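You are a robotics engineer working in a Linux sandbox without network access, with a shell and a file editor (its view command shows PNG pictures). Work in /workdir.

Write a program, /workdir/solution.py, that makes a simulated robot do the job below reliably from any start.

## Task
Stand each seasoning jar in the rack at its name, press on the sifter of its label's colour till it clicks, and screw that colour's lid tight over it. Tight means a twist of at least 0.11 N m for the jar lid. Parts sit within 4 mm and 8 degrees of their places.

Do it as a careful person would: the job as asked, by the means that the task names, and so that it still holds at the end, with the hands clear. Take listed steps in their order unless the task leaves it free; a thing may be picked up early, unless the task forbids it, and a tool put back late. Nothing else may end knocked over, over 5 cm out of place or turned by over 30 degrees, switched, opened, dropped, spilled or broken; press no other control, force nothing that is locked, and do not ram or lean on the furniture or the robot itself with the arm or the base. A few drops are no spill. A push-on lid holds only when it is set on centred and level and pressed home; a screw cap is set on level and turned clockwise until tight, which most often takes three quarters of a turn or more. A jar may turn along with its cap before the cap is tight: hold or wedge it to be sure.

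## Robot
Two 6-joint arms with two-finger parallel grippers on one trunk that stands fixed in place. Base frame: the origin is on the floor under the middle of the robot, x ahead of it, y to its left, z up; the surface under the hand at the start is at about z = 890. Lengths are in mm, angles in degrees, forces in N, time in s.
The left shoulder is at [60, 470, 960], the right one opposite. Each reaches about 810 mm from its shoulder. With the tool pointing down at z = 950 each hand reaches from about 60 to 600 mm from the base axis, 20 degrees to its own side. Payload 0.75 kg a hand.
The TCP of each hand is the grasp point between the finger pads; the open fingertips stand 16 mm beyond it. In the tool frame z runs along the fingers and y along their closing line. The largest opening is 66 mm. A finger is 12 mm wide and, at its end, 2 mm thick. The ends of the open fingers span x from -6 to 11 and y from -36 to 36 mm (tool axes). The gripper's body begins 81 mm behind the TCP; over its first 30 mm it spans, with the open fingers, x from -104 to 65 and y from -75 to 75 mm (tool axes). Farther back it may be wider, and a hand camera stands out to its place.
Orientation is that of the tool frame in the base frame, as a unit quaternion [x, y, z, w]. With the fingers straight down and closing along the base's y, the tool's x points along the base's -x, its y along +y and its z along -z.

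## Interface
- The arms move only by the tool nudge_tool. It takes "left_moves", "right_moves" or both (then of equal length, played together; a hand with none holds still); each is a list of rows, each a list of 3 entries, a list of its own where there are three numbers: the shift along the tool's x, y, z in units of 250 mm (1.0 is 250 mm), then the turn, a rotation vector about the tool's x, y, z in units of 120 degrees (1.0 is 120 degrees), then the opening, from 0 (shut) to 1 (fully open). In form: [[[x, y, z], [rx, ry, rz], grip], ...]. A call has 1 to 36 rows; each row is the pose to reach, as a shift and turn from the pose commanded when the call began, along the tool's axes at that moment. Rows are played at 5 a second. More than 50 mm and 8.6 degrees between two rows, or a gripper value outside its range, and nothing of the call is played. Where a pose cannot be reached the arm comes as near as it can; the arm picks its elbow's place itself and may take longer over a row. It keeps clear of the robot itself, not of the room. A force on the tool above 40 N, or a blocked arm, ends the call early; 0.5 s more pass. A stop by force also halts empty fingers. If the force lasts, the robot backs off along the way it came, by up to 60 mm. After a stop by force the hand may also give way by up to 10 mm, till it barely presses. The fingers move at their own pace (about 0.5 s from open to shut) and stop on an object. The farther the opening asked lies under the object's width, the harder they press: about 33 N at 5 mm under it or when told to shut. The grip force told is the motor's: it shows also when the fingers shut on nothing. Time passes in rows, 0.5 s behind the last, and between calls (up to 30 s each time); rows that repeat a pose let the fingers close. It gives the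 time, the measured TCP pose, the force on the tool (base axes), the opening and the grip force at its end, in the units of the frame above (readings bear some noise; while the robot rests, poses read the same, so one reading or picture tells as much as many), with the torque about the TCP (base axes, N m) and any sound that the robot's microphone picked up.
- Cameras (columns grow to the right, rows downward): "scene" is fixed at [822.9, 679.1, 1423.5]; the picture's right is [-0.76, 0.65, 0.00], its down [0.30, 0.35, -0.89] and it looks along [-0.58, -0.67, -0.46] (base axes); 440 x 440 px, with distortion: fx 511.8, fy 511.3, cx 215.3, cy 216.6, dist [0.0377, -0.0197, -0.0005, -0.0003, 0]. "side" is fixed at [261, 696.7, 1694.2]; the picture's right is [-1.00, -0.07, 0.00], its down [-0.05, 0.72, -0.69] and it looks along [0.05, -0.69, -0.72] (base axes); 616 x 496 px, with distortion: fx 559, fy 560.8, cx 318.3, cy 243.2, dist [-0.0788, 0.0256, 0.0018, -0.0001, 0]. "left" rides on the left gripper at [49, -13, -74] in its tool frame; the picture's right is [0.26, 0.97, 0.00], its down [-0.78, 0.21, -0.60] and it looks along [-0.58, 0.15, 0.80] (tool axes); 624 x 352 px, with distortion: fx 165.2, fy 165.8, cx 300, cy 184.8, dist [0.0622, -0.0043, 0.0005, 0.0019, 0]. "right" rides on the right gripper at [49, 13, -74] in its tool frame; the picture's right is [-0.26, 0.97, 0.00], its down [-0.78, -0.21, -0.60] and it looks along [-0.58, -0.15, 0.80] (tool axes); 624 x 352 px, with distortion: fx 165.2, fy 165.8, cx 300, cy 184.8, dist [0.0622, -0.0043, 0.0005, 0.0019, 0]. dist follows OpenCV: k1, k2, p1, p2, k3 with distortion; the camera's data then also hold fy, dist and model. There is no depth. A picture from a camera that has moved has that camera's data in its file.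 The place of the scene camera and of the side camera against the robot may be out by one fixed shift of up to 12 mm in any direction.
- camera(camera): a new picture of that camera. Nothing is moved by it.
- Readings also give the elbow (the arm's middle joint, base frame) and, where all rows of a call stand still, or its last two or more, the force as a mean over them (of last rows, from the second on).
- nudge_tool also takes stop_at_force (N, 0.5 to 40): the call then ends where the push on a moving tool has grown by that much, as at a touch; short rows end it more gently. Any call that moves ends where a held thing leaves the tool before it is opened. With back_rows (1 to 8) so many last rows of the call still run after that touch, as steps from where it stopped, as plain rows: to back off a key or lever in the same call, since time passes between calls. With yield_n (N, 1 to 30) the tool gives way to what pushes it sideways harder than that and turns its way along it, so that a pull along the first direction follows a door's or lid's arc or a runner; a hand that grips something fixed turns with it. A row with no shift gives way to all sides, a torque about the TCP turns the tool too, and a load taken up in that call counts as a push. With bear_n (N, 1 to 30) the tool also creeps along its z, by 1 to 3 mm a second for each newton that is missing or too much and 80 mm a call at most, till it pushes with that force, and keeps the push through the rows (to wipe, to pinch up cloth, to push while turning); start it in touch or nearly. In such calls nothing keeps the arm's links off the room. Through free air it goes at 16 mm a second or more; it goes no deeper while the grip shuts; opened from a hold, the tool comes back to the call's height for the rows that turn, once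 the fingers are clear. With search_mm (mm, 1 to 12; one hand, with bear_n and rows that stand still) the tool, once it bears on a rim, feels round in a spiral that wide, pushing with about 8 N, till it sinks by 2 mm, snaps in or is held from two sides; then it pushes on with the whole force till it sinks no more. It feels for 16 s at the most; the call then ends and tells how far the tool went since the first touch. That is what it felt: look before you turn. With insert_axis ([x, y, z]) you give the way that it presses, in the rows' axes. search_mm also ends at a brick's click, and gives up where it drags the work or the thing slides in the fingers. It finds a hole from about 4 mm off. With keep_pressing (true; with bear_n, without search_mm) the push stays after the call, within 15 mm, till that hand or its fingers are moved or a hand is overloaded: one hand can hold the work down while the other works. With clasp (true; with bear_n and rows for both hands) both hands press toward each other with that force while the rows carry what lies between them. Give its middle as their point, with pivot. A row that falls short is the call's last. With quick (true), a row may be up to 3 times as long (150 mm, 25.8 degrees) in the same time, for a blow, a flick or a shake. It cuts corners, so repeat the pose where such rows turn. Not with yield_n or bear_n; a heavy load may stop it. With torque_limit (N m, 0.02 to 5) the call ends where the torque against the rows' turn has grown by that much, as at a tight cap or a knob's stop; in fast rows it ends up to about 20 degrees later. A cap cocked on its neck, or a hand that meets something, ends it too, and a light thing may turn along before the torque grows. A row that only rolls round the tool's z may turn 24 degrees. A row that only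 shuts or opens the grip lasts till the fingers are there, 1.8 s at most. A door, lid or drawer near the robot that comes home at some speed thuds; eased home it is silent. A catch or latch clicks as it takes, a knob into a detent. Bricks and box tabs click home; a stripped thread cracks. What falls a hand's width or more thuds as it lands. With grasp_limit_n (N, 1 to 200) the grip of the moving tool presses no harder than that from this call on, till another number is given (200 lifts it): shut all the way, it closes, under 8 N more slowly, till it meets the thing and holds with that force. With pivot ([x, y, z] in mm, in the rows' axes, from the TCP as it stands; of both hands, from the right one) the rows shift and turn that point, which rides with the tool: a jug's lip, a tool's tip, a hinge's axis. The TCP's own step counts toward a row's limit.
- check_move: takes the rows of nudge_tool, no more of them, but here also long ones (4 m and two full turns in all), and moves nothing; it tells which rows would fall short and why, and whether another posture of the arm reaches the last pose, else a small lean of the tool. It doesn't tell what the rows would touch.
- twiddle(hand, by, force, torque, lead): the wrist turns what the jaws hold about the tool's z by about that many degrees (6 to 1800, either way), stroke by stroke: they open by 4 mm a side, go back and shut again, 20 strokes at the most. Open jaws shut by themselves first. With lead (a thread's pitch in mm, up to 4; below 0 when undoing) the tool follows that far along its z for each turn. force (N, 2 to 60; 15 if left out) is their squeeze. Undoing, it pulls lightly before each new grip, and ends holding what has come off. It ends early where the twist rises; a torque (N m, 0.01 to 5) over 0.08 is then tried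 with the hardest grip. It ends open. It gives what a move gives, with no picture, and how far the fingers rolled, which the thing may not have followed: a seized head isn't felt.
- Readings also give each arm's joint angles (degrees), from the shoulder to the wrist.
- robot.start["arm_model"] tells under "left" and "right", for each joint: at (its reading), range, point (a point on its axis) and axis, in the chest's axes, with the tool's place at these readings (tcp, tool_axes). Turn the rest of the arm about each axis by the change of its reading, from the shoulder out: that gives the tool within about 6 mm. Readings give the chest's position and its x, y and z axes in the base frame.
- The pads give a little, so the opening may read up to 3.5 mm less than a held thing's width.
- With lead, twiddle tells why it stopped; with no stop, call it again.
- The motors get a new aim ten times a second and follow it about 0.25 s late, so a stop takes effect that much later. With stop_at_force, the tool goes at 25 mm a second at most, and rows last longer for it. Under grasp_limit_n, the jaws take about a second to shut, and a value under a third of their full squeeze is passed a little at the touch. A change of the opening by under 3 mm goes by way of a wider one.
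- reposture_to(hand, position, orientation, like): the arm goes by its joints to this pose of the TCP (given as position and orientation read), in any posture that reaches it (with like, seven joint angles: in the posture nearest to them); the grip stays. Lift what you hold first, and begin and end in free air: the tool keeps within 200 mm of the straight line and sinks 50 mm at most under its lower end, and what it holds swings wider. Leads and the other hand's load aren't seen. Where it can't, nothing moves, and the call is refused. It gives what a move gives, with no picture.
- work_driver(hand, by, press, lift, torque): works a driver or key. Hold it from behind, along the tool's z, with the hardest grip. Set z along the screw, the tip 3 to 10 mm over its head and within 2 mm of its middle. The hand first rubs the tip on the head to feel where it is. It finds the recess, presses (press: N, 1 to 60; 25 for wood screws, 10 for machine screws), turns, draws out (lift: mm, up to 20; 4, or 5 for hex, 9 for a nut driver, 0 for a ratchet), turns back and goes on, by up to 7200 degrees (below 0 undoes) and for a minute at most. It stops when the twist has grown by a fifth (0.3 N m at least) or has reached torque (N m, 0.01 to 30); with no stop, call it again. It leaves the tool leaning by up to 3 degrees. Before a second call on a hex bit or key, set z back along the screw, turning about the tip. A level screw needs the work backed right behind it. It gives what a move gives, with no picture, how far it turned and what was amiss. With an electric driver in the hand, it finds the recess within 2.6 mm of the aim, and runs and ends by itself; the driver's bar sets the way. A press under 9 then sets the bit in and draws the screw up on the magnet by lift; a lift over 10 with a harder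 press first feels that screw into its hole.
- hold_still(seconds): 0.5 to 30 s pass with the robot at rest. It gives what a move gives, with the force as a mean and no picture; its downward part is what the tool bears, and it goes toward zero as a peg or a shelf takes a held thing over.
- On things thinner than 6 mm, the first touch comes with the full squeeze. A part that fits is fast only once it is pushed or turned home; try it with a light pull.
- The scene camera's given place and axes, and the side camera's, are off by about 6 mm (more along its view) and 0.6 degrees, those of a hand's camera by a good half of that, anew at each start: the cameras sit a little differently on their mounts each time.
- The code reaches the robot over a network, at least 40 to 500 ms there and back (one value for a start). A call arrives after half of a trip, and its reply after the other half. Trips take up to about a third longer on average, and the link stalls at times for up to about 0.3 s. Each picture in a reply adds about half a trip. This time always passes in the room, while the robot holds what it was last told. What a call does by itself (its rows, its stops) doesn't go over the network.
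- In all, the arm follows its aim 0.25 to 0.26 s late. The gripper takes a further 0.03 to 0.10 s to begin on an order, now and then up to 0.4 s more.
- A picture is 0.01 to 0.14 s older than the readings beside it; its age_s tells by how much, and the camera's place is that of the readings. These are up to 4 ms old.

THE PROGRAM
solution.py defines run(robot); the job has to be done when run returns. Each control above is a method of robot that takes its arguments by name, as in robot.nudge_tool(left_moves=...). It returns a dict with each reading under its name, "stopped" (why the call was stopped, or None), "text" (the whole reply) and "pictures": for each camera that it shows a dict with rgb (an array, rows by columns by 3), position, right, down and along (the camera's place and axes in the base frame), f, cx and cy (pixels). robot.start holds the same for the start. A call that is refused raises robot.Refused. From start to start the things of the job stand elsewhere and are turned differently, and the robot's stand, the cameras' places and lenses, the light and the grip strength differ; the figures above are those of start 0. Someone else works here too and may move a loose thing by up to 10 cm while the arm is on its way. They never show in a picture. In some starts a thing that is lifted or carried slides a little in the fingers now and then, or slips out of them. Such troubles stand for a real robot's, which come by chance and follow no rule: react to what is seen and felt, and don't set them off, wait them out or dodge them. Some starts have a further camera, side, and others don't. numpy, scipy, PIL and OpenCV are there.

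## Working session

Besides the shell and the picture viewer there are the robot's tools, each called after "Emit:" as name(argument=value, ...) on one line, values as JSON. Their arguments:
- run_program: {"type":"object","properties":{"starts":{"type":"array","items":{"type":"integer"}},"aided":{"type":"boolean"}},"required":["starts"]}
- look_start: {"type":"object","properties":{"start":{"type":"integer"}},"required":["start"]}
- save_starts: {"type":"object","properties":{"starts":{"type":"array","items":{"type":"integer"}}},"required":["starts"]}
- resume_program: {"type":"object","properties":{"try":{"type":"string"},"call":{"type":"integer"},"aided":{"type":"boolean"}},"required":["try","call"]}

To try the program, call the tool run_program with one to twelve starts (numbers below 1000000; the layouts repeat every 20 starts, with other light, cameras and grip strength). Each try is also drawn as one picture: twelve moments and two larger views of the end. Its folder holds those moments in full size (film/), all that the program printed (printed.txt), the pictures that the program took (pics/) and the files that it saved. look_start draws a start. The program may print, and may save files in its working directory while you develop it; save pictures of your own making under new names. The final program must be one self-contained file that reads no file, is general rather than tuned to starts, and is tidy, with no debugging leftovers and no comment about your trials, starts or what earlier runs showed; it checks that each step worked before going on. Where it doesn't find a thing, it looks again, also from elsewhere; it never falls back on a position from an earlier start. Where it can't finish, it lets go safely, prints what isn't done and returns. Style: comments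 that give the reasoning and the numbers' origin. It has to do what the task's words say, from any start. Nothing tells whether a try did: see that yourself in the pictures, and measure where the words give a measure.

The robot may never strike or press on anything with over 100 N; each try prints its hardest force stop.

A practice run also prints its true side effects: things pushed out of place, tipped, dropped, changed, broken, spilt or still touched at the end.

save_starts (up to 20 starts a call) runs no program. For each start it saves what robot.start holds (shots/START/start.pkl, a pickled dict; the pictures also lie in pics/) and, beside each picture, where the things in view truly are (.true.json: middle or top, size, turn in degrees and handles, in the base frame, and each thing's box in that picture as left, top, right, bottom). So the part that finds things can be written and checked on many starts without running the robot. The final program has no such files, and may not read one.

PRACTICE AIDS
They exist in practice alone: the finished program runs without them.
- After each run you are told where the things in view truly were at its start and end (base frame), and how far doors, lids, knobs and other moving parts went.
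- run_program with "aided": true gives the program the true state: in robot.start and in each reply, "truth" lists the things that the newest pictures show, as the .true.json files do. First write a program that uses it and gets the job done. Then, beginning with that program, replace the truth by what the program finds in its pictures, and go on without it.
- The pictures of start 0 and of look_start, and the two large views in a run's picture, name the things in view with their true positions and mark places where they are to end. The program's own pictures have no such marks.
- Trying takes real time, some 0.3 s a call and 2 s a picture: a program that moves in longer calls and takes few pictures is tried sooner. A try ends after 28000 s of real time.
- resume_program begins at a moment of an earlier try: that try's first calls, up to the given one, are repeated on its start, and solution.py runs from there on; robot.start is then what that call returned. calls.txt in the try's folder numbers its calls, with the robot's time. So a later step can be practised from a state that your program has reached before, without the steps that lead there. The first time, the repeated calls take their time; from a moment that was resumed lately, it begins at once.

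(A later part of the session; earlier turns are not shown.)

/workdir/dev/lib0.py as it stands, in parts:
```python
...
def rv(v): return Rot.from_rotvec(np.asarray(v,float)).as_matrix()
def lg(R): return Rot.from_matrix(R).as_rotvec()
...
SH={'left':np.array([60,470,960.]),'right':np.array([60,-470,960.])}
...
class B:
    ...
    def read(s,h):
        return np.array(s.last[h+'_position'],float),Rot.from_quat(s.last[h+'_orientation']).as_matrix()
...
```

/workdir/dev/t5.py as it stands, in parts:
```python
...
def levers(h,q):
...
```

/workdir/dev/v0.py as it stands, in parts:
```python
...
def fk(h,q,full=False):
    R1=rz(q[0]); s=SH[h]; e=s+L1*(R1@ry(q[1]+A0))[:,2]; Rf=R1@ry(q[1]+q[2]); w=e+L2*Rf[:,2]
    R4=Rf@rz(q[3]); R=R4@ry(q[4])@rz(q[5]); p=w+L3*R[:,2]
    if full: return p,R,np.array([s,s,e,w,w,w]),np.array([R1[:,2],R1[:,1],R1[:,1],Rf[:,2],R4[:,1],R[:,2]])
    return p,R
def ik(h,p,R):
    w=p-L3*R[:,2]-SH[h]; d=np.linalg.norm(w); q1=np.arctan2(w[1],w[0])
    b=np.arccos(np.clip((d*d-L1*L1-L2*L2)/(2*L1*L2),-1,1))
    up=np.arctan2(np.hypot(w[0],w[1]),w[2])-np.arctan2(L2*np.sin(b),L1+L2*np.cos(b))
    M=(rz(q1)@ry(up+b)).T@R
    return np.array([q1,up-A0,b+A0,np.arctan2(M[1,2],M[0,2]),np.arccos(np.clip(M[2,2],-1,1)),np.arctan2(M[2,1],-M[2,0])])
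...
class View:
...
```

Emit:
run_program(starts=[1,2])

```text
start 1: the program ran to its end; ended at 147 s after 166 calls; force stops 0; side effects: none; picture: runs/006_start1/film.png
truly, at the start (base frame, mm): seasoning rack middle [500.0, 16.0, 904.0], turned -93.0 degrees; chilli jar middle [426.0, 238.0, 929.0], turned -58.0 degrees; sesame jar middle [428.0, 328.0, 929.0], turned 49.0 degrees; seaweed jar middle [508.0, 306.0, 929.0], turned -27.0 degrees; sea salt jar middle [349.0, 187.0, 929.0], turned 156.0 degrees; jar sifter middle [370.0, -15.0, 896.0], turned 119.0 degrees; jar lid middle [518.0, -352.0, 904.0], turned -10.0 degrees; jar sifter middle [336.0, 114.0, 896.0], turned -90.0 degrees; jar lid middle [448.0, -232.0, 904.0], turned -119.0 degrees; jar sifter middle [335.0, -166.0, 896.0], turned 110.0 degrees; jar lid middle [407.0, -147.0, 904.0], turned -84.0 degrees; jar sifter middle [395.0, 71.0, 896.0], turned -136.0 degrees; jar lid middle [529.0, -188.0, 904.0], turned 154.0 degrees; kitchen scale tare button middle [604.0, -45.0, 909.0], slid to -0.0 (shut 0.0, open 2.0); teaspoon middle [570.0, 250.0, 897.0], turned -90.0 degrees; cereal bowl middle [640.0, -180.0, 921.0], turned -90.0 degrees
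truly, at the end (base frame, mm): seasoning rack middle [500.0, 16.0, 904.0], turned -93.0 degrees; chilli jar middle [426.0, 238.0, 929.0], turned -58.0 degrees; sesame jar middle [428.0, 328.0, 929.0], turned 49.0 degrees; seaweed jar middle [508.0, 306.0, 929.0], turned -27.0 degrees; sea salt jar middle [349.0, 187.0, 929.0], turned 156.0 degrees; jar sifter middle [370.0, -15.0, 896.0], turned 119.0 degrees; jar lid middle [518.0, -352.0, 904.0], turned -10.0 degrees; jar sifter middle [336.0, 114.0, 896.0], turned -90.0 degrees; jar lid middle [448.0, -232.0, 904.0], turned -119.0 degrees; jar sifter middle [335.0, -166.0, 896.0], turned 110.0 degrees; jar lid middle [407.0, -147.0, 904.0], turned -84.0 degrees; jar sifter middle [395.0, 71.0, 896.0], turned -136.0 degrees; jar lid middle [529.0, -188.0, 904.0], turned 154.0 degrees; mug middle [630.0, -380.0, 937.0], turned 110.0 degrees; teaspoon middle [570.0, 250.0, 897.0], turned -90.0 degrees
truly, parts that move: kitchen scale tare button slides from 0 (shut) to 2 (open) mm: -0 at the start, -0 to -0 on the way, -0 at the end; cutlery drawer slides from 0 (shut) to 420 (open) mm: 0 at the start, 0 to 0 on the way, 0 at the end; kettle switch turns from 0 (shut) to 14 (open) degrees: 0 at the start, 0 to 0 on the way, 0 at the end

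start 2: the program ran to its end; ended at 181 s after 166 calls; force stops 0; side effects: none; picture: runs/006_start2/film.png
truly, at the start (base frame, mm): seasoning rack middle [425.0, 107.0, 904.0], turned -94.0 degrees; chilli jar middle [442.0, 314.0, 929.0], turned 29.0 degrees; sesame jar middle [327.0, 404.0, 929.0], turned -127.0 degrees; seaweed jar middle [513.0, 417.0, 929.0], turned -164.0 degrees; sea salt jar middle [323.0, 333.0, 929.0], turned -92.0 degrees; jar sifter middle [338.0, 68.0, 896.0], turned 88.0 degrees; jar lid middle [342.0, -216.0, 904.0], turned 57.0 degrees; jar sifter middle [321.0, 137.0, 896.0], turned -128.0 degrees; jar lid middle [474.0, -111.0, 904.0], turned -72.0 degrees; jar sifter middle [293.0, -70.0, 896.0], turned -68.0 degrees; jar lid middle [375.0, -101.0, 904.0], turned 88.0 degrees; jar sifter middle [324.0, 5.0, 896.0], turned -167.0 degrees; jar lid middle [367.0, -328.0, 904.0], turned -157.0 degrees; kitchen scale tare button middle [554.0, 5.0, 909.0], slid to -0.0 (shut 0.0, open 2.0); teaspoon middle [520.0, 300.0, 897.0], turned -90.0 degrees; cereal bowl middle [590.0, -130.0, 921.0], turned -90.0 degrees
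truly, at the end (base frame, mm): seasoning rack middle [425.0, 107.0, 904.0], turned -94.0 degrees; chilli jar middle [442.0, 314.0, 929.0], turned 29.0 degrees; sesame jar middle [327.0, 404.0, 929.0], turned -127.0 degrees; seaweed jar middle [513.0, 417.0, 929.0], turned -164.0 degrees; sea salt jar middle [323.0, 333.0, 929.0], turned -92.0 degrees; jar sifter middle [338.0, 68.0, 896.0], turned 88.0 degrees; jar lid middle [342.0, -216.0, 904.0], turned 57.0 degrees; jar sifter middle [321.0, 137.0, 896.0], turned -128.0 degrees; jar lid middle [474.0, -111.0, 904.0], turned -72.0 degrees; jar sifter middle [293.0, -70.0, 896.0], turned -68.0 degrees; jar lid middle [375.0, -101.0, 904.0], turned 88.0 degrees; jar sifter middle [324.0, 5.0, 896.0], turned -167.0 degrees; jar lid middle [367.0, -328.0, 904.0], turned -157.0 degrees; teaspoon middle [520.0, 300.0, 897.0], turned -90.0 degrees; mug middle [580.0, -330.0, 937.0], turned 110.0 degrees; kettle switch middle [614.0, 262.0, 928.0], turned to 0.0 degrees (shut 0.0, open 14.0)
truly, parts that move: kitchen scale tare button slides from 0 (shut) to 2 (open) mm: -0 at the start, -0 to -0 on the way, -0 at the end; kettle switch turns from 0 (shut) to 14 (open) degrees: 0 at the start, 0 to 0 on the way, 0 at the end
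```

```bash
cd /workdir/dev; cat > t10.py <<'E'
from v0 import *
exec(open('t5.py').read().split('for run')[0])
np.set_printoptions(precision=2,linewidth=220)
for run in ['006_start1','006_start2']:
  D=pickle.load(open(f'../runs/{run}/log.pkl','rb')); L=[e for e in D['log'] if 'hand' in e]
  for h,sg in (('left',np.array([-1,1,1,-1,1,-1])),('right',np.ones(6))):
   for k in range(3):
    E=[e for e in L if e['hand']==h and e['tag']==f's{k}']
    err=np.array([np.degrees(ik(h,*e['cmd'][h]))-np.delete(e['r'][h+'_joint angles'],2)*sg for e in E])*[1,1,-1,1,1,1]
    up=err[[2,3,21,22,23]].mean(0); dn=err[[11,12,13]].mean(0); q=ik(h,*E[3]['cmd'][h])
    print(run,h,k,'half',(up-dn)/2,'mid',(up+dn)/2*[1,1,-1,1,1,1],'g',levers(h,q)[1:3],'big',(err[25]-err[24])/2)
    if run[-1]=='1' and h=='right' and k>0: print(err.T); 
    if run[-1]=='1' and h=='right' and k==1: print(np.array([e['r'][h+'_ft_force']+e['r'][h+'_moment'] for e in E]).T)
E
python3 t10.py
```

```text
006_start1 left 0 half [0.29 0.52 0.55 0.21 0.17 0.18] mid [-0.15  0.09 -0.31  0.31  0.01 -0.25] g [5.24 4.27] big [0.15 0.65 0.65 0.25 0.25 0.25]
006_start1 left 1 half [0.22 0.87 0.74 0.25 0.31 0.15] mid [-0.02 -0.38 -0.08  0.25 -0.13 -0.08] g [7.93 4.36] big [0.   0.95 0.85 0.3  0.35 0.05]
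006_start1 left 2 half [0.24 0.86 0.41 0.14 0.11 0.26] mid [-0.09 -0.93  0.6   0.31 -0.58 -0.14] g [9.46 4.43] big [0.15 0.75 0.35 0.15 0.2  0.3 ]
006_start1 right 0 half [0.34 0.53 0.56 0.18 0.15 0.3 ] mid [-0.06 -0.02 -0.18  0.01  0.01  0.1 ] g [5.24 4.27] big [0.3  0.55 0.65 0.25 0.3  0.45]
006_start1 right 1 half [0.35 0.79 0.64 0.17 0.18 0.3 ] mid [ 0.08 -0.56  0.15 -0.11 -0.29  0.11] g [7.93 4.36] big [0.3  0.7  0.55 0.05 0.1  0.45]
[[-0.24  0.46  0.26  0.46  0.21 -0.04 -0.29 -0.24 -0.49 -0.24 -0.39 -0.34 -0.14 -0.34 -0.09  0.16  0.41  0.46  0.41  0.56  0.31  0.46  0.46  0.46 -0.24  0.36]
 [-1.11 -0.11  0.09  0.39  0.04 -0.21 -0.46 -0.71 -0.96 -1.21 -1.36 -1.21 -1.41 -1.41 -1.16 -0.91 -0.66 -0.41 -0.16 -0.01  0.24  0.39  0.19  0.09 -1.21  0.19]
 [-0.43  0.57  0.47  0.87  0.22 -0.03 -0.28 -0.53 -0.48 -0.63 -0.88 -0.53 -0.93 -0.93 -0.58 -0.33 -0.08  0.07  0.32  0.07  0.32  0.47  0.47  0.17 -0.73  0.37]
 [-0.24 -0.04  0.16 -0.04  0.01 -0.24  0.01 -0.24 -0.09 -0.24 -0.19 -0.04 -0.54 -0.24  0.01  0.16  0.31 -0.14  0.11 -0.04  0.21  0.06  0.16 -0.04 -0.04  0.06]
 [-0.31  0.19 -0.11  0.19 -0.36 -0.41 -0.06 -0.31 -0.16 -0.31 -0.56 -0.31 -0.61 -0.51 -0.26 -0.11  0.14 -0.51 -0.26 -0.41 -0.26 -0.01 -0.11 -0.51 -0.51 -0.31]
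 [-0.23  0.27  0.47  0.37  0.12 -0.13 -0.28 -0.13 -0.28 -0.03  0.02 -0.23 -0.03 -0.33 -0.08  0.17  0.22  0.47  0.32  0.37  0.22  0.27  0.57  0.37 -0.53  0.37]]
[[  9.5   -2.5   -7.9   -8.3   -8.1   -2.3    4.6    4.4    8.2    5.4    6.     9.9    9.1    7.4   10.     3.1    3.    -6.6   -2.1   -7.7   -5.8   -6.2   -8.9   -9.    10.3   -9.3 ]
 [ 10.9   -3.7   -8.2   -9.4   -9.8   -3.7    6.8    5.4    8.8    6.8    7.1    9.9   10.6    8.5   10.5    3.3    2.    -6.2   -3.9   -9.7   -6.4   -7.7  -10.3   -9.4   10.2  -10.1 ]
 [  4.2   -3.3   -4.3   -5.3   -5.    -1.3    3.5    2.1    3.7    1.2    1.9    3.2    3.8    2.3    3.9    0.    -0.6   -5.1   -2.8   -5.1   -3.2   -3.7   -4.2   -4.6    4.    -5.1 ]
 [  0.02  -0.01  -0.02   0.03   0.05  -0.08  -0.03   0.11  -0.02   0.09   0.15  -0.06  -0.04   0.01  -0.01  -0.01   0.02   0.02  -0.13   0.01  -0.02  -0.06   0.04  -0.02  -0.03   0.01]
 [  0.14  -0.13  -0.14  -0.15  -0.05   0.17   0.16  -0.1    0.17  -0.09   0.03   0.16   0.19   0.06   0.1   -0.13  -0.15  -0.14   0.02  -0.15  -0.1   -0.14  -0.16  -0.19   0.15  -0.18]
 [ -0.06   0.1    0.1    0.11   0.06  -0.01  -0.1   -0.12  -0.1   -0.13  -0.14  -0.02  -0.09  -0.05   0.03   0.06   0.11   0.03   0.1    0.1    0.     0.1    0.12   0.15  -0.09   0.09]]
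006_start1 right 2 half [0.28 0.89 0.52 0.24 0.18 0.27] mid [-0.02 -1.16  0.95 -0.02 -0.81 -0.1 ] g [9.46 4.43] big [0.15 0.8  0.4  0.1  0.05 0.3 ]
[[ 0.03  0.43  0.23  0.13 -0.12 -0.37 -0.32 -0.47 -0.42 -0.37 -0.32 -0.27 -0.37 -0.27  0.08  0.33  0.28  0.43  0.18  0.43  0.38  0.33  0.13  0.43 -0.27  0.03]
 [-1.79 -0.79 -0.19 -0.29 -0.84 -1.09 -1.24 -1.49 -1.64 -1.89 -2.04 -1.99 -2.09 -2.09 -1.84 -1.59 -1.34 -1.09 -0.84 -0.59 -0.74 -0.49 -0.29 -0.09 -1.89 -0.29]
 [-0.91  0.09 -0.11 -0.41 -1.26 -1.51 -1.66 -1.61 -0.86 -1.11 -1.26 -1.41 -1.61 -1.41 -1.16 -1.01 -1.06 -0.91 -0.86 -0.91 -1.36 -0.71 -0.51 -0.41 -1.41 -0.61]
 [-0.36  0.04  0.24  0.54 -0.11  0.24 -0.01  0.14  0.09 -0.06 -0.11 -0.26 -0.16 -0.36 -0.01  0.14  0.19 -0.06  0.39  0.14 -0.01  0.14  0.24 -0.06  0.14  0.34]
 [-0.52 -0.02 -0.42 -0.62 -1.27 -1.52 -1.07 -1.02 -0.47 -1.22 -0.87 -0.82 -1.12 -1.02 -0.97 -1.12 -1.17 -1.02 -0.97 -0.92 -1.17 -0.32 -0.92 -0.82 -0.92 -0.82]
 [-0.07  0.43  0.23  0.13 -0.22 -0.37 -0.42 -0.47 -0.72 -0.57 -0.22 -0.37 -0.47 -0.27 -0.02  0.13  0.08  0.33 -0.02  0.23  0.28  0.03  0.13  0.33 -0.47  0.13]]
006_start2 left 0 half [0.28 0.56 0.53 0.24 0.22 0.17] mid [-0.12 -0.07 -0.09  0.27 -0.02 -0.16] g [5.24 4.27] big [0.25 0.6  0.5  0.3  0.25 0.35]
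006_start2 left 1 half [0.24 0.73 0.53 0.2  0.24 0.15] mid [-0.16 -0.45 -0.04  0.32 -0.17 -0.14] g [7.93 4.36] big [0.   0.9  0.6  0.45 0.25 0.1 ]
006_start2 left 2 half [0.28 0.75 0.2  0.12 0.02 0.25] mid [-0.09 -1.04  0.81  0.39 -0.84 -0.22] g [9.46 4.43] big [0.05 0.8  0.45 0.2  0.35 0.2 ]
006_start2 right 0 half [0.35 0.53 0.45 0.2  0.08 0.32] mid [ 0.25 -0.06 -0.27 -0.34 -0.02  0.35] g [5.24 4.27] big [0.25 0.6  0.5  0.15 0.2  0.35]
006_start2 right 1 half [0.29 0.83 0.58 0.18 0.26 0.36] mid [ 0.09 -0.58  0.11 -0.32 -0.35  0.13] g [7.93 4.36] big [0.15 0.95 0.85 0.2  0.35 0.4 ]
006_start2 right 2 half [0.27 0.88 0.36 0.13 0.04 0.33] mid [ 0.04 -0.87  0.35 -0.27 -0.45 -0.04] g [9.46 4.43] big [0.05 0.85 0.45 0.3  0.2  0.2 ]
```

```bash
cd /workdir/dev; cat > t11.py <<'E'
from v0 import *
from scipy.optimize import least_squares
np.set_printoptions(precision=3,linewidth=220)
def basis(h,q):
    p,R,P,A=fk(h,q,True); g=np.array([0,0,-1.])
    up=(P[2]-P[1])/L1; fo=(P[3]-P[2])/L2
    t=lambda v:A@np.cross(v,g)
    return np.stack([t(up)*[0,1,0,0,0,0],t(fo)*[0,1,1,0,0,0],t(R[:,2])*[0,1,1,1,1,0],t(-R[:,0])*[0,1,1,1,1,1]],1)
S=[]
for run in ['005_start5','005_start6','004_start0']:
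  D=pickle.load(open(f'../runs/{run}/log.pkl','rb')); L=[e for e in D['log'] if 'hand' in e]
  for h,sg in (('left',np.array([-1,1,1,-1,1,-1])),('right',np.ones(6))):
    E=[e for e in L if e['hand']==h]; rows=[]
    for a,b in zip(E[:-1],E[1:]):
        pa,Ra=a['cmd'][h]; pb,Rb=b['cmd'][h]
        if np.linalg.norm(pb-L3*Rb[:,2]-SH[h])>603: break
        if np.linalg.norm(pa-pb)<20 or np.linalg.norm(pb-L3*Rb[:,2]-SH[h])>594: continue
        f=.8; qm=ik(h,pa+f*(pb-pa),Ra@rv(f*lg(Ra.T@Rb))); qc=ik(h,pb,Rb); r=b['r']; q=np.radians(np.delete(r[h+'_joint angles'],2)*sg)
        p,R,P,A=fk(h,q,True); J=np.vstack([np.cross(A,(p-P)/1000).T,A.T]); tau=J.T@np.r_[r[h+'_ft_force'],r[h+'_moment']]
        rows.append((pb,Rb,q,np.degrees(qc-qm),basis(h,q),tau))
    if len(rows)>8: S.append((h,rows))
KP=np.array([43,265,227,10.4,37.1,10.4])*np.pi/180
def res(x,show=False):
    out=[];U=[];TT=[]
    for k,(h,rows) in enumerate(S):
        e=x[18+6*k:24+6*k]; dR=rv(np.radians(e[3:])); c=np.array([400,0,1000.])
        for pb,Rb,q,dq,B,tau in rows:
            qc=ik(h,c+dR@(pb-c)+e[:3],dR@Rb); tg=B@x[:4]; fr=x[4:10].copy(); fr[1]+=x[10]*abs(tg[1]); fr[2]+=x[11]*abs(tg[2])
            u=np.degrees(qc-q)+tg/KP*x[12:18]; U.append(u); TT.append(tau)
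            out.append((u-fr*np.sign(dq))*(np.abs(dq)>1))
    out=np.array(out)
    if show:
        print('res',np.sqrt((out**2).sum(0)/(out!=0).sum(0))); U=np.array(U);TT=np.array(TT); k=(U*TT).sum(0)/(U*U).sum(0); print('tau/u',k,KP,(TT-k*U).std(0),'corr',[np.corrcoef(U[:,j],TT[:,j])[0,1].round(2) for j in range(6)])
    return np.r_[out.ravel(),(x[12:18]-1)*[3,30,3,.1,.1,.1],x[10:12]*1,x[18:]*.02]
x=np.r_[5,4,.5,.1,.3,.2,.5,.2,.2,.3,.08,0,np.ones(6),np.zeros(6*len(S))]
r=least_squares(res,x,loss='soft_l1',f_scale=.2); x=r.x; res(x,True)
print('moments',x[:4],'fr',x[4:12],'k',x[12:18]); print(x[18:].reshape(-1,6))
E
python3 t11.py
cat > t12.py <<'E'
from v0 import *
P='/workdir/runs/005_start5/'
D=pickle.load(open(P+'log.pkl','rb')); L=D['log']; ims=[]
for i,e in enumerate(L):
    if e['tag']=='finger' and L[i-1]['r'][e['cam']+'_finger_gap']>15:
        im=e['r']['pictures'][e['cam']]['rgb'][120:200,225:385,::-1]; im=(255*(im/255.)**.5).astype(np.uint8); ims.append(cv2.resize(im,None,fx=6,fy=6,interpolation=cv2.INTER_CUBIC))
cv2.imwrite('/tmp/a.png',np.vstack([np.hstack([ims[0],ims[2]]),np.hstack([ims[3],ims[1]])]))
for h in SH:
  for s in (0,5,7):
    d=pickle.load(open(f'../shots/{s}/start.pkl','rb')); v=View(d['pictures'][h]); p=np.array(d[h+'_position']); R=Rot.from_quat(d[h+'_orientation']).as_matrix()
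    np.set_printoptions(precision=4); print(h,R.T@(v.p-p),(R.T@v.R).T.ravel())
E
python3 t12.py
```

```text
res [0.158 0.249 0.446 0.171 0.26  0.217]
tau/u [-0.981  0.993 -3.498  0.042 -0.34  -0.148] [0.75  4.625 3.962 0.182 0.648 0.182] [0.54  0.793 2.214 0.169 2.289 0.058] corr [np.float64(-0.4), np.float64(0.59), np.float64(-0.69), np.float64(0.11), np.float64(-0.06), np.float64(-0.71)]
moments [3.565 1.484 1.496 1.616] fr [0.142 0.143 0.135 0.148 0.151 0.34  0.096 0.118] k [ 1.     1.     1.032  0.016  0.    -0.676]
[[ 1.177 -1.469 13.87  -1.244 -0.699  0.025]
 [ 0.58   1.276 12.688  1.048 -0.691  0.011]
 [ 0.557 -1.636 14.326 -1.383 -0.694  0.048]
 [ 1.769  1.373 12.355  0.717 -1.01   0.128]
 [-0.033 -5.757 14.537 -1.72  -0.361  0.216]
 [ 0.916  1.975 14.469  1.022 -1.272  0.258]]
left [ 47.3616 -13.5933 -73.9674] [ 0.2552  0.9669  0.0004 -0.7758  0.2051 -0.5967 -0.577   0.152   0.8025]
left [ 47.7887 -12.4563 -73.9601] [ 0.2575  0.9663 -0.0005 -0.7754  0.2064 -0.5968 -0.5766  0.154   0.8024]
left [ 49.809  -12.0766 -73.7474] [ 0.2555  0.9668 -0.0006 -0.7756  0.2046 -0.5972 -0.5773  0.1531  0.8021]
right [ 49.0402  12.6548 -74.2547] [-0.257   0.9664 -0.0006 -0.7758 -0.2067 -0.5961 -0.5762 -0.1528  0.8029]
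right [ 48.5117  12.5028 -73.93  ] [-0.2554  0.9668 -0.0005 -0.7753 -0.2052 -0.5973 -0.5776 -0.1522  0.802 ]
right [ 48.0667  13.2521 -74.3206] [-0.2553  0.9669  0.0011 -0.776  -0.2042 -0.5968 -0.5768 -0.1533  0.8024]
```

View /tmp/a.png

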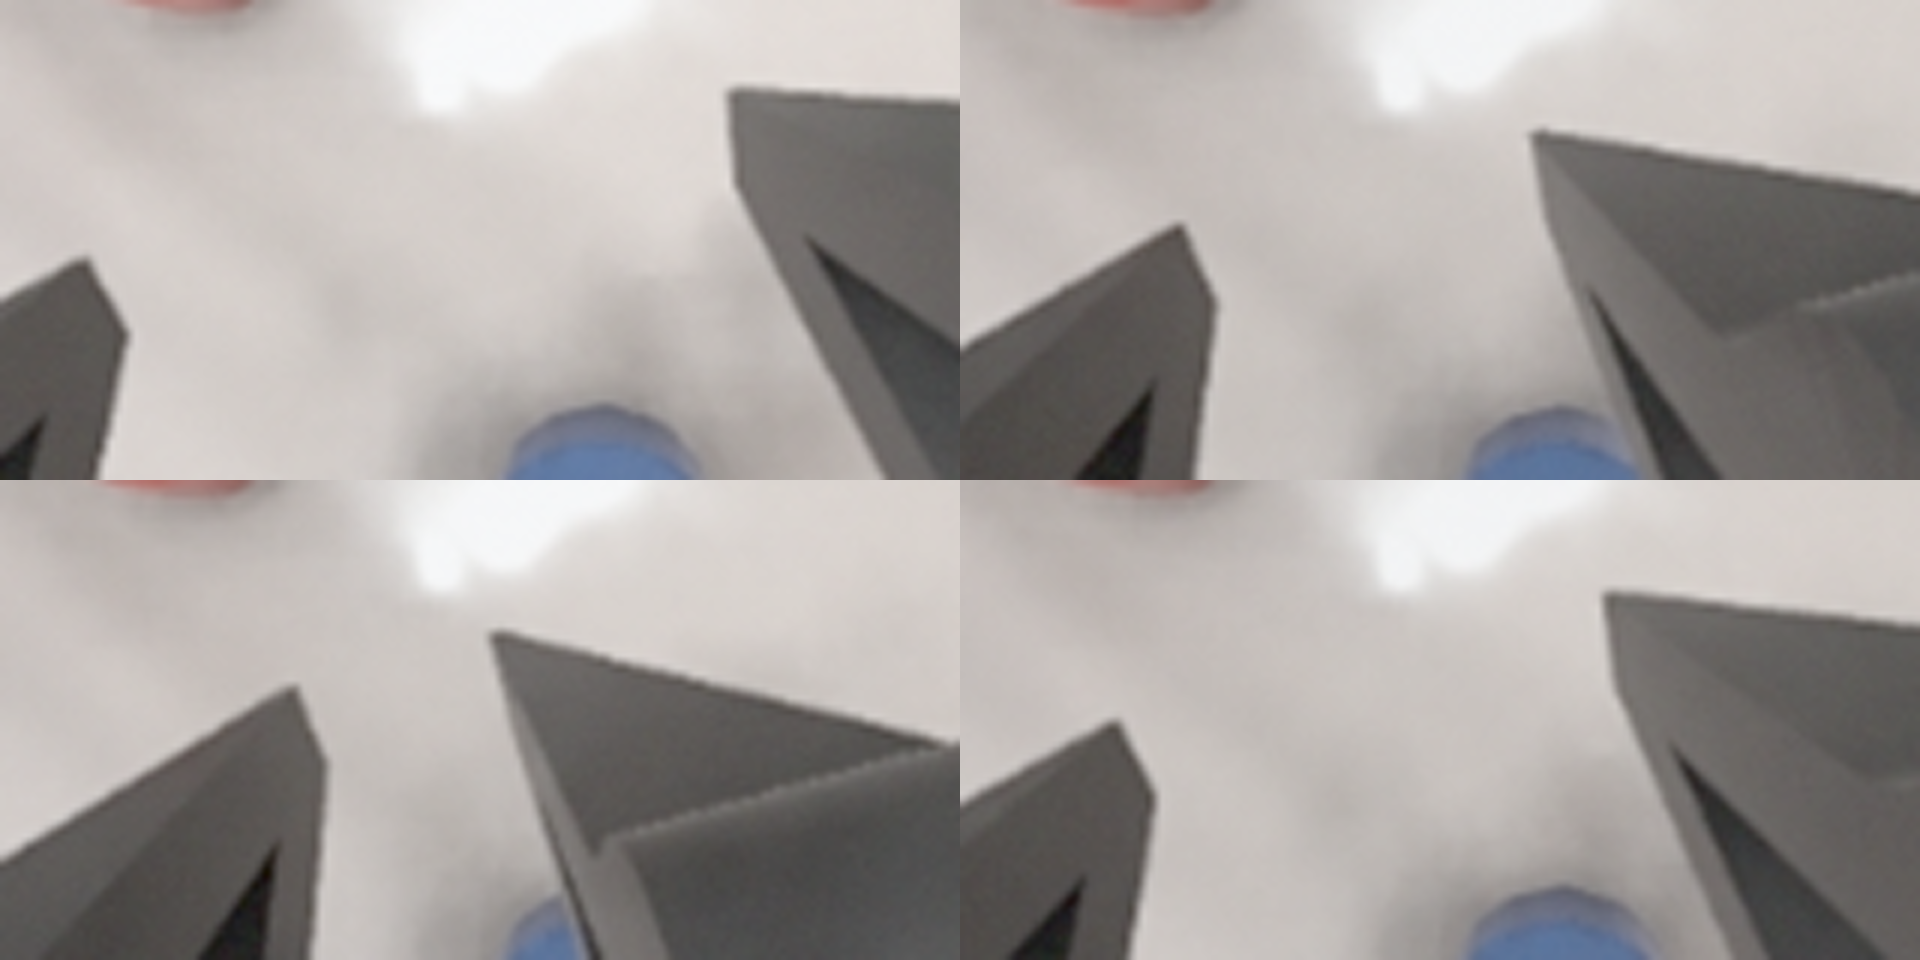

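```bash
cd /workdir; ls -la . dev runs; cat dev/lib0.py; cat dev/kin0.py
```

```text
.:
total 68
drwxr-xr-x  7 agent agent  4096 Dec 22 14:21 .
drwxr-xr-x 22 root  root   4096 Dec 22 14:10 ..
drwxr-xr-x  2 agent agent  4096 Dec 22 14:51 dev
-rw-r--r--  1 agent agent   555 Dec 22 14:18 ov.py
-rw-r--r--  1 agent agent 27517 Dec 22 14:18 ov.txt
drwxr-xr-x  2 agent agent  4096 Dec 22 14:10 pics
drwxr-xr-x  9 agent agent  4096 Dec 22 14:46 runs
drwxr-xr-x 22 agent agent  4096 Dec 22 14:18 shots
-rw-r--r--  1 agent agent  3900 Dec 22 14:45 solution.py
drwxr-xr-x  3 agent agent  4096 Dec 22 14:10 start0
-rw-r--r--  1 agent agent  1090 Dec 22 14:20 t1.py

dev:
total 572
drwxr-xr-x 2 agent agent   4096 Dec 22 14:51 .
drwxr-xr-x 7 agent agent   4096 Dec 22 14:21 ..
-rw-r--r-- 1 agent agent    665 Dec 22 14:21 e1.py
-rw-r--r-- 1 agent agent   1827 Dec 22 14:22 e2.py
-rw-r--r-- 1 agent agent   1547 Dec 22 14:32 e3.py
-rw-r--r-- 1 agent agent    800 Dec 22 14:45 e4.py
-rw-r--r-- 1 agent agent    959 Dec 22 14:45 kin0.py
-rw-r--r-- 1 agent agent   2141 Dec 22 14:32 lib0.py
-rw-r--r-- 1 agent agent   2618 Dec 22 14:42 o0.txt
-rw-r--r-- 1 agent agent   6967 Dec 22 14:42 o6.txt
-rw-r--r-- 1 agent agent  33162 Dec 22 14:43 poses2_004_start0.pkl
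-rw-r--r-- 1 agent agent  96893 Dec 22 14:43 poses2_005_start5.pkl
-rw-r--r-- 1 agent agent 101348 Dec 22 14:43 poses2_005_start6.pkl
-rw-r--r-- 1 agent agent  39944 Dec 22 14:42 poses_004_start0.pkl
-rw-r--r-- 1 agent agent  99131 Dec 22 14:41 poses_005_start5.pkl
-rw-r--r-- 1 agent agent 101314 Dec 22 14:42 poses_005_start6.pkl
-rw-r--r-- 1 agent agent    898 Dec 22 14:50 t10.py
-rw-r--r-- 1 agent agent   2288 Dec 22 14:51 t11.py
-rw-r--r-- 1 agent agent    750 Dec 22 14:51 t12.py
-rw-r--r-- 1 agent agent   1257 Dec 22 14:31 t2.py
-rw-r--r-- 1 agent agent    468 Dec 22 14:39 t3.py
-rw-r--r-- 1 agent agent   1530 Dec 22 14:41 t4.py
-rw-r--r-- 1 agent agent   1739 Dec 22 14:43 t5.py
-rw-r--r-- 1 agent agent   3088 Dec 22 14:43 t6.py
-rw-r--r-- 1 agent agent    624 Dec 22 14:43 t7.py
-rw-r--r-- 1 agent agent   1555 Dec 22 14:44 t8.py
-rw-r--r-- 1 agent agent   1550 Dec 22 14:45 t9.py
-rw-r--r-- 1 agent agent  10032 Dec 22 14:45 v0.py

runs:
total 36
drwxr-xr-x 9 agent agent 4096 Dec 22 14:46 .
drwxr-xr-x 7 agent agent 4096 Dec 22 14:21 ..
drwxr-xr-x 3 agent agent 4096 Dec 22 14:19 002_start6
drwxr-xr-x 4 agent agent 4096 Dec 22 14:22 003_start0
drwxr-xr-x 4 agent agent 4096 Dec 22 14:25 004_start0
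drwxr-xr-x 4 agent agent 4096 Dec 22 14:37 005_start5
drwxr-xr-x 4 agent agent 4096 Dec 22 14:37 005_start6
drwxr-xr-x 4 agent agent 4096 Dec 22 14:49 006_start1
drwxr-xr-x 4 agent agent 4096 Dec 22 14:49 006_start2
import numpy as np, pickle, time
from scipy.spatial.transform import Rotation as Rot
np.set_printoptions(precision=2,suppress=True,linewidth=200)
def rv(v): return Rot.from_rotvec(np.asarray(v,float)).as_matrix()
def lg(R): return Rot.from_matrix(R).as_rotvec()
def Rz(a): return rv([0,0,np.radians(a)])
def Ry(a): return rv([0,np.radians(a),0])
def Rx(a): return rv([np.radians(a),0,0])
DOWN=np.diag([-1.,1,-1])
SH={'left':np.array([60,470,960.]),'right':np.array([60,-470,960.])}
def tool(head,lean,roll=0):
    return Rz(head)@Ry(-lean)@DOWN@Rz(roll)
def heading(h,p): return np.degrees(np.arctan2(p[1]-SH[h][1],p[0]-SH[h][0]))
class B:
    verbose=True
    def __init__(s,robot):
        s.r=robot; s.last=robot.start; s.log=[]
        s.cmd={h:s.read(h) for h in SH}; s.grip={h:1.0 for h in SH}
    def read(s,h):
        return np.array(s.last[h+'_position'],float),Rot.from_quat(s.last[h+'_orientation']).as_matrix()
    def rec(s,tag,r,**kw):
        s.last=r if 'left_position' in r else s.last
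        s.log.append(dict(tag=tag,r=r,cmd=dict(s.cmd),**kw))
    def rows(s,h,p,R,g=None,step=40,astep=7,hold=0):
        p0,R0=s.cmd[h]; d=R0.T@(p-p0); w=lg(R0.T@R)
        n=int(max(1,np.ceil(np.linalg.norm(d)/step),np.ceil(np.degrees(np.linalg.norm(w))/astep)))
        g=s.grip[h] if g is None else g
        rows=[[list(map(float,d*k/n/250)),list(map(float,np.degrees(w)*k/n/120)),float(g)] for k in range(1,n+1)]
        return rows+[rows[-1]]*hold
    def go(s,h,p,R,g=None,step=40,astep=7,hold=0,tag='go',**kw):
        p=np.array(p,float)
        rows=s.rows(h,p,R,g,step,astep,hold)
        r=s.r.nudge_tool(**{h+'_moves':rows},**kw)
        s.cmd[h]=(p,R); s.grip[h]=rows[-1][2]
        s.rec(tag,r,hand=h)
        pr,Rr=s.read(h)
        if s.verbose: print(tag,h,'t',r['time'],'err',pr-p,np.degrees(lg(Rr@R.T)),'F',r[h+'_ft_force'],'M',r[h+'_moment'],'gap',r[h+'_finger_gap'],r['stopped'],list(r.get('pictures',{})))
        return r
    def cam(s,c,tag='cam'):
        r=s.r.camera(camera=c); s.rec(tag,r,cam=c); return r
    def save(s,name='log.pkl'):
        pickle.dump(dict(start=s.r.start,log=s.log),open(name,'wb'))
A0=np.arctan2(59.55,300); L1=np.hypot(59.55,300); L2=300.; L3=199.7
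def rz(a): c,s=np.cos(a),np.sin(a); return np.array([[c,-s,0],[s,c,0],[0,0,1.]])
def ry(a): c,s=np.cos(a),np.sin(a); return np.array([[c,0,s],[0,1.,0],[-s,0,c]])
def fk(h,q,full=False):
    R1=rz(q[0]); s=SH[h]; e=s+L1*(R1@ry(q[1]+A0))[:,2]; Rf=R1@ry(q[1]+q[2]); w=e+L2*Rf[:,2]
    R4=Rf@rz(q[3]); R=R4@ry(q[4])@rz(q[5]); p=w+L3*R[:,2]
    if full: return p,R,np.array([s,s,e,w,w,w]),np.array([R1[:,2],R1[:,1],R1[:,1],Rf[:,2],R4[:,1],R[:,2]])
    return p,R
def ik(h,p,R):
    w=p-L3*R[:,2]-SH[h]; d=np.linalg.norm(w); q1=np.arctan2(w[1],w[0])
    b=np.arccos(np.clip((d*d-L1*L1-L2*L2)/(2*L1*L2),-1,1))
    up=np.arctan2(np.hypot(w[0],w[1]),w[2])-np.arctan2(L2*np.sin(b),L1+L2*np.cos(b))
    M=(rz(q1)@ry(up+b)).T@R
    return np.array([q1,up-A0,b+A0,np.arctan2(M[1,2],M[0,2]),np.arccos(np.clip(M[2,2],-1,1)),np.arctan2(M[2,1],-M[2,0])])
HUE={'red':1.,'yellow':46.,'green':125.,'blue':217.}
```

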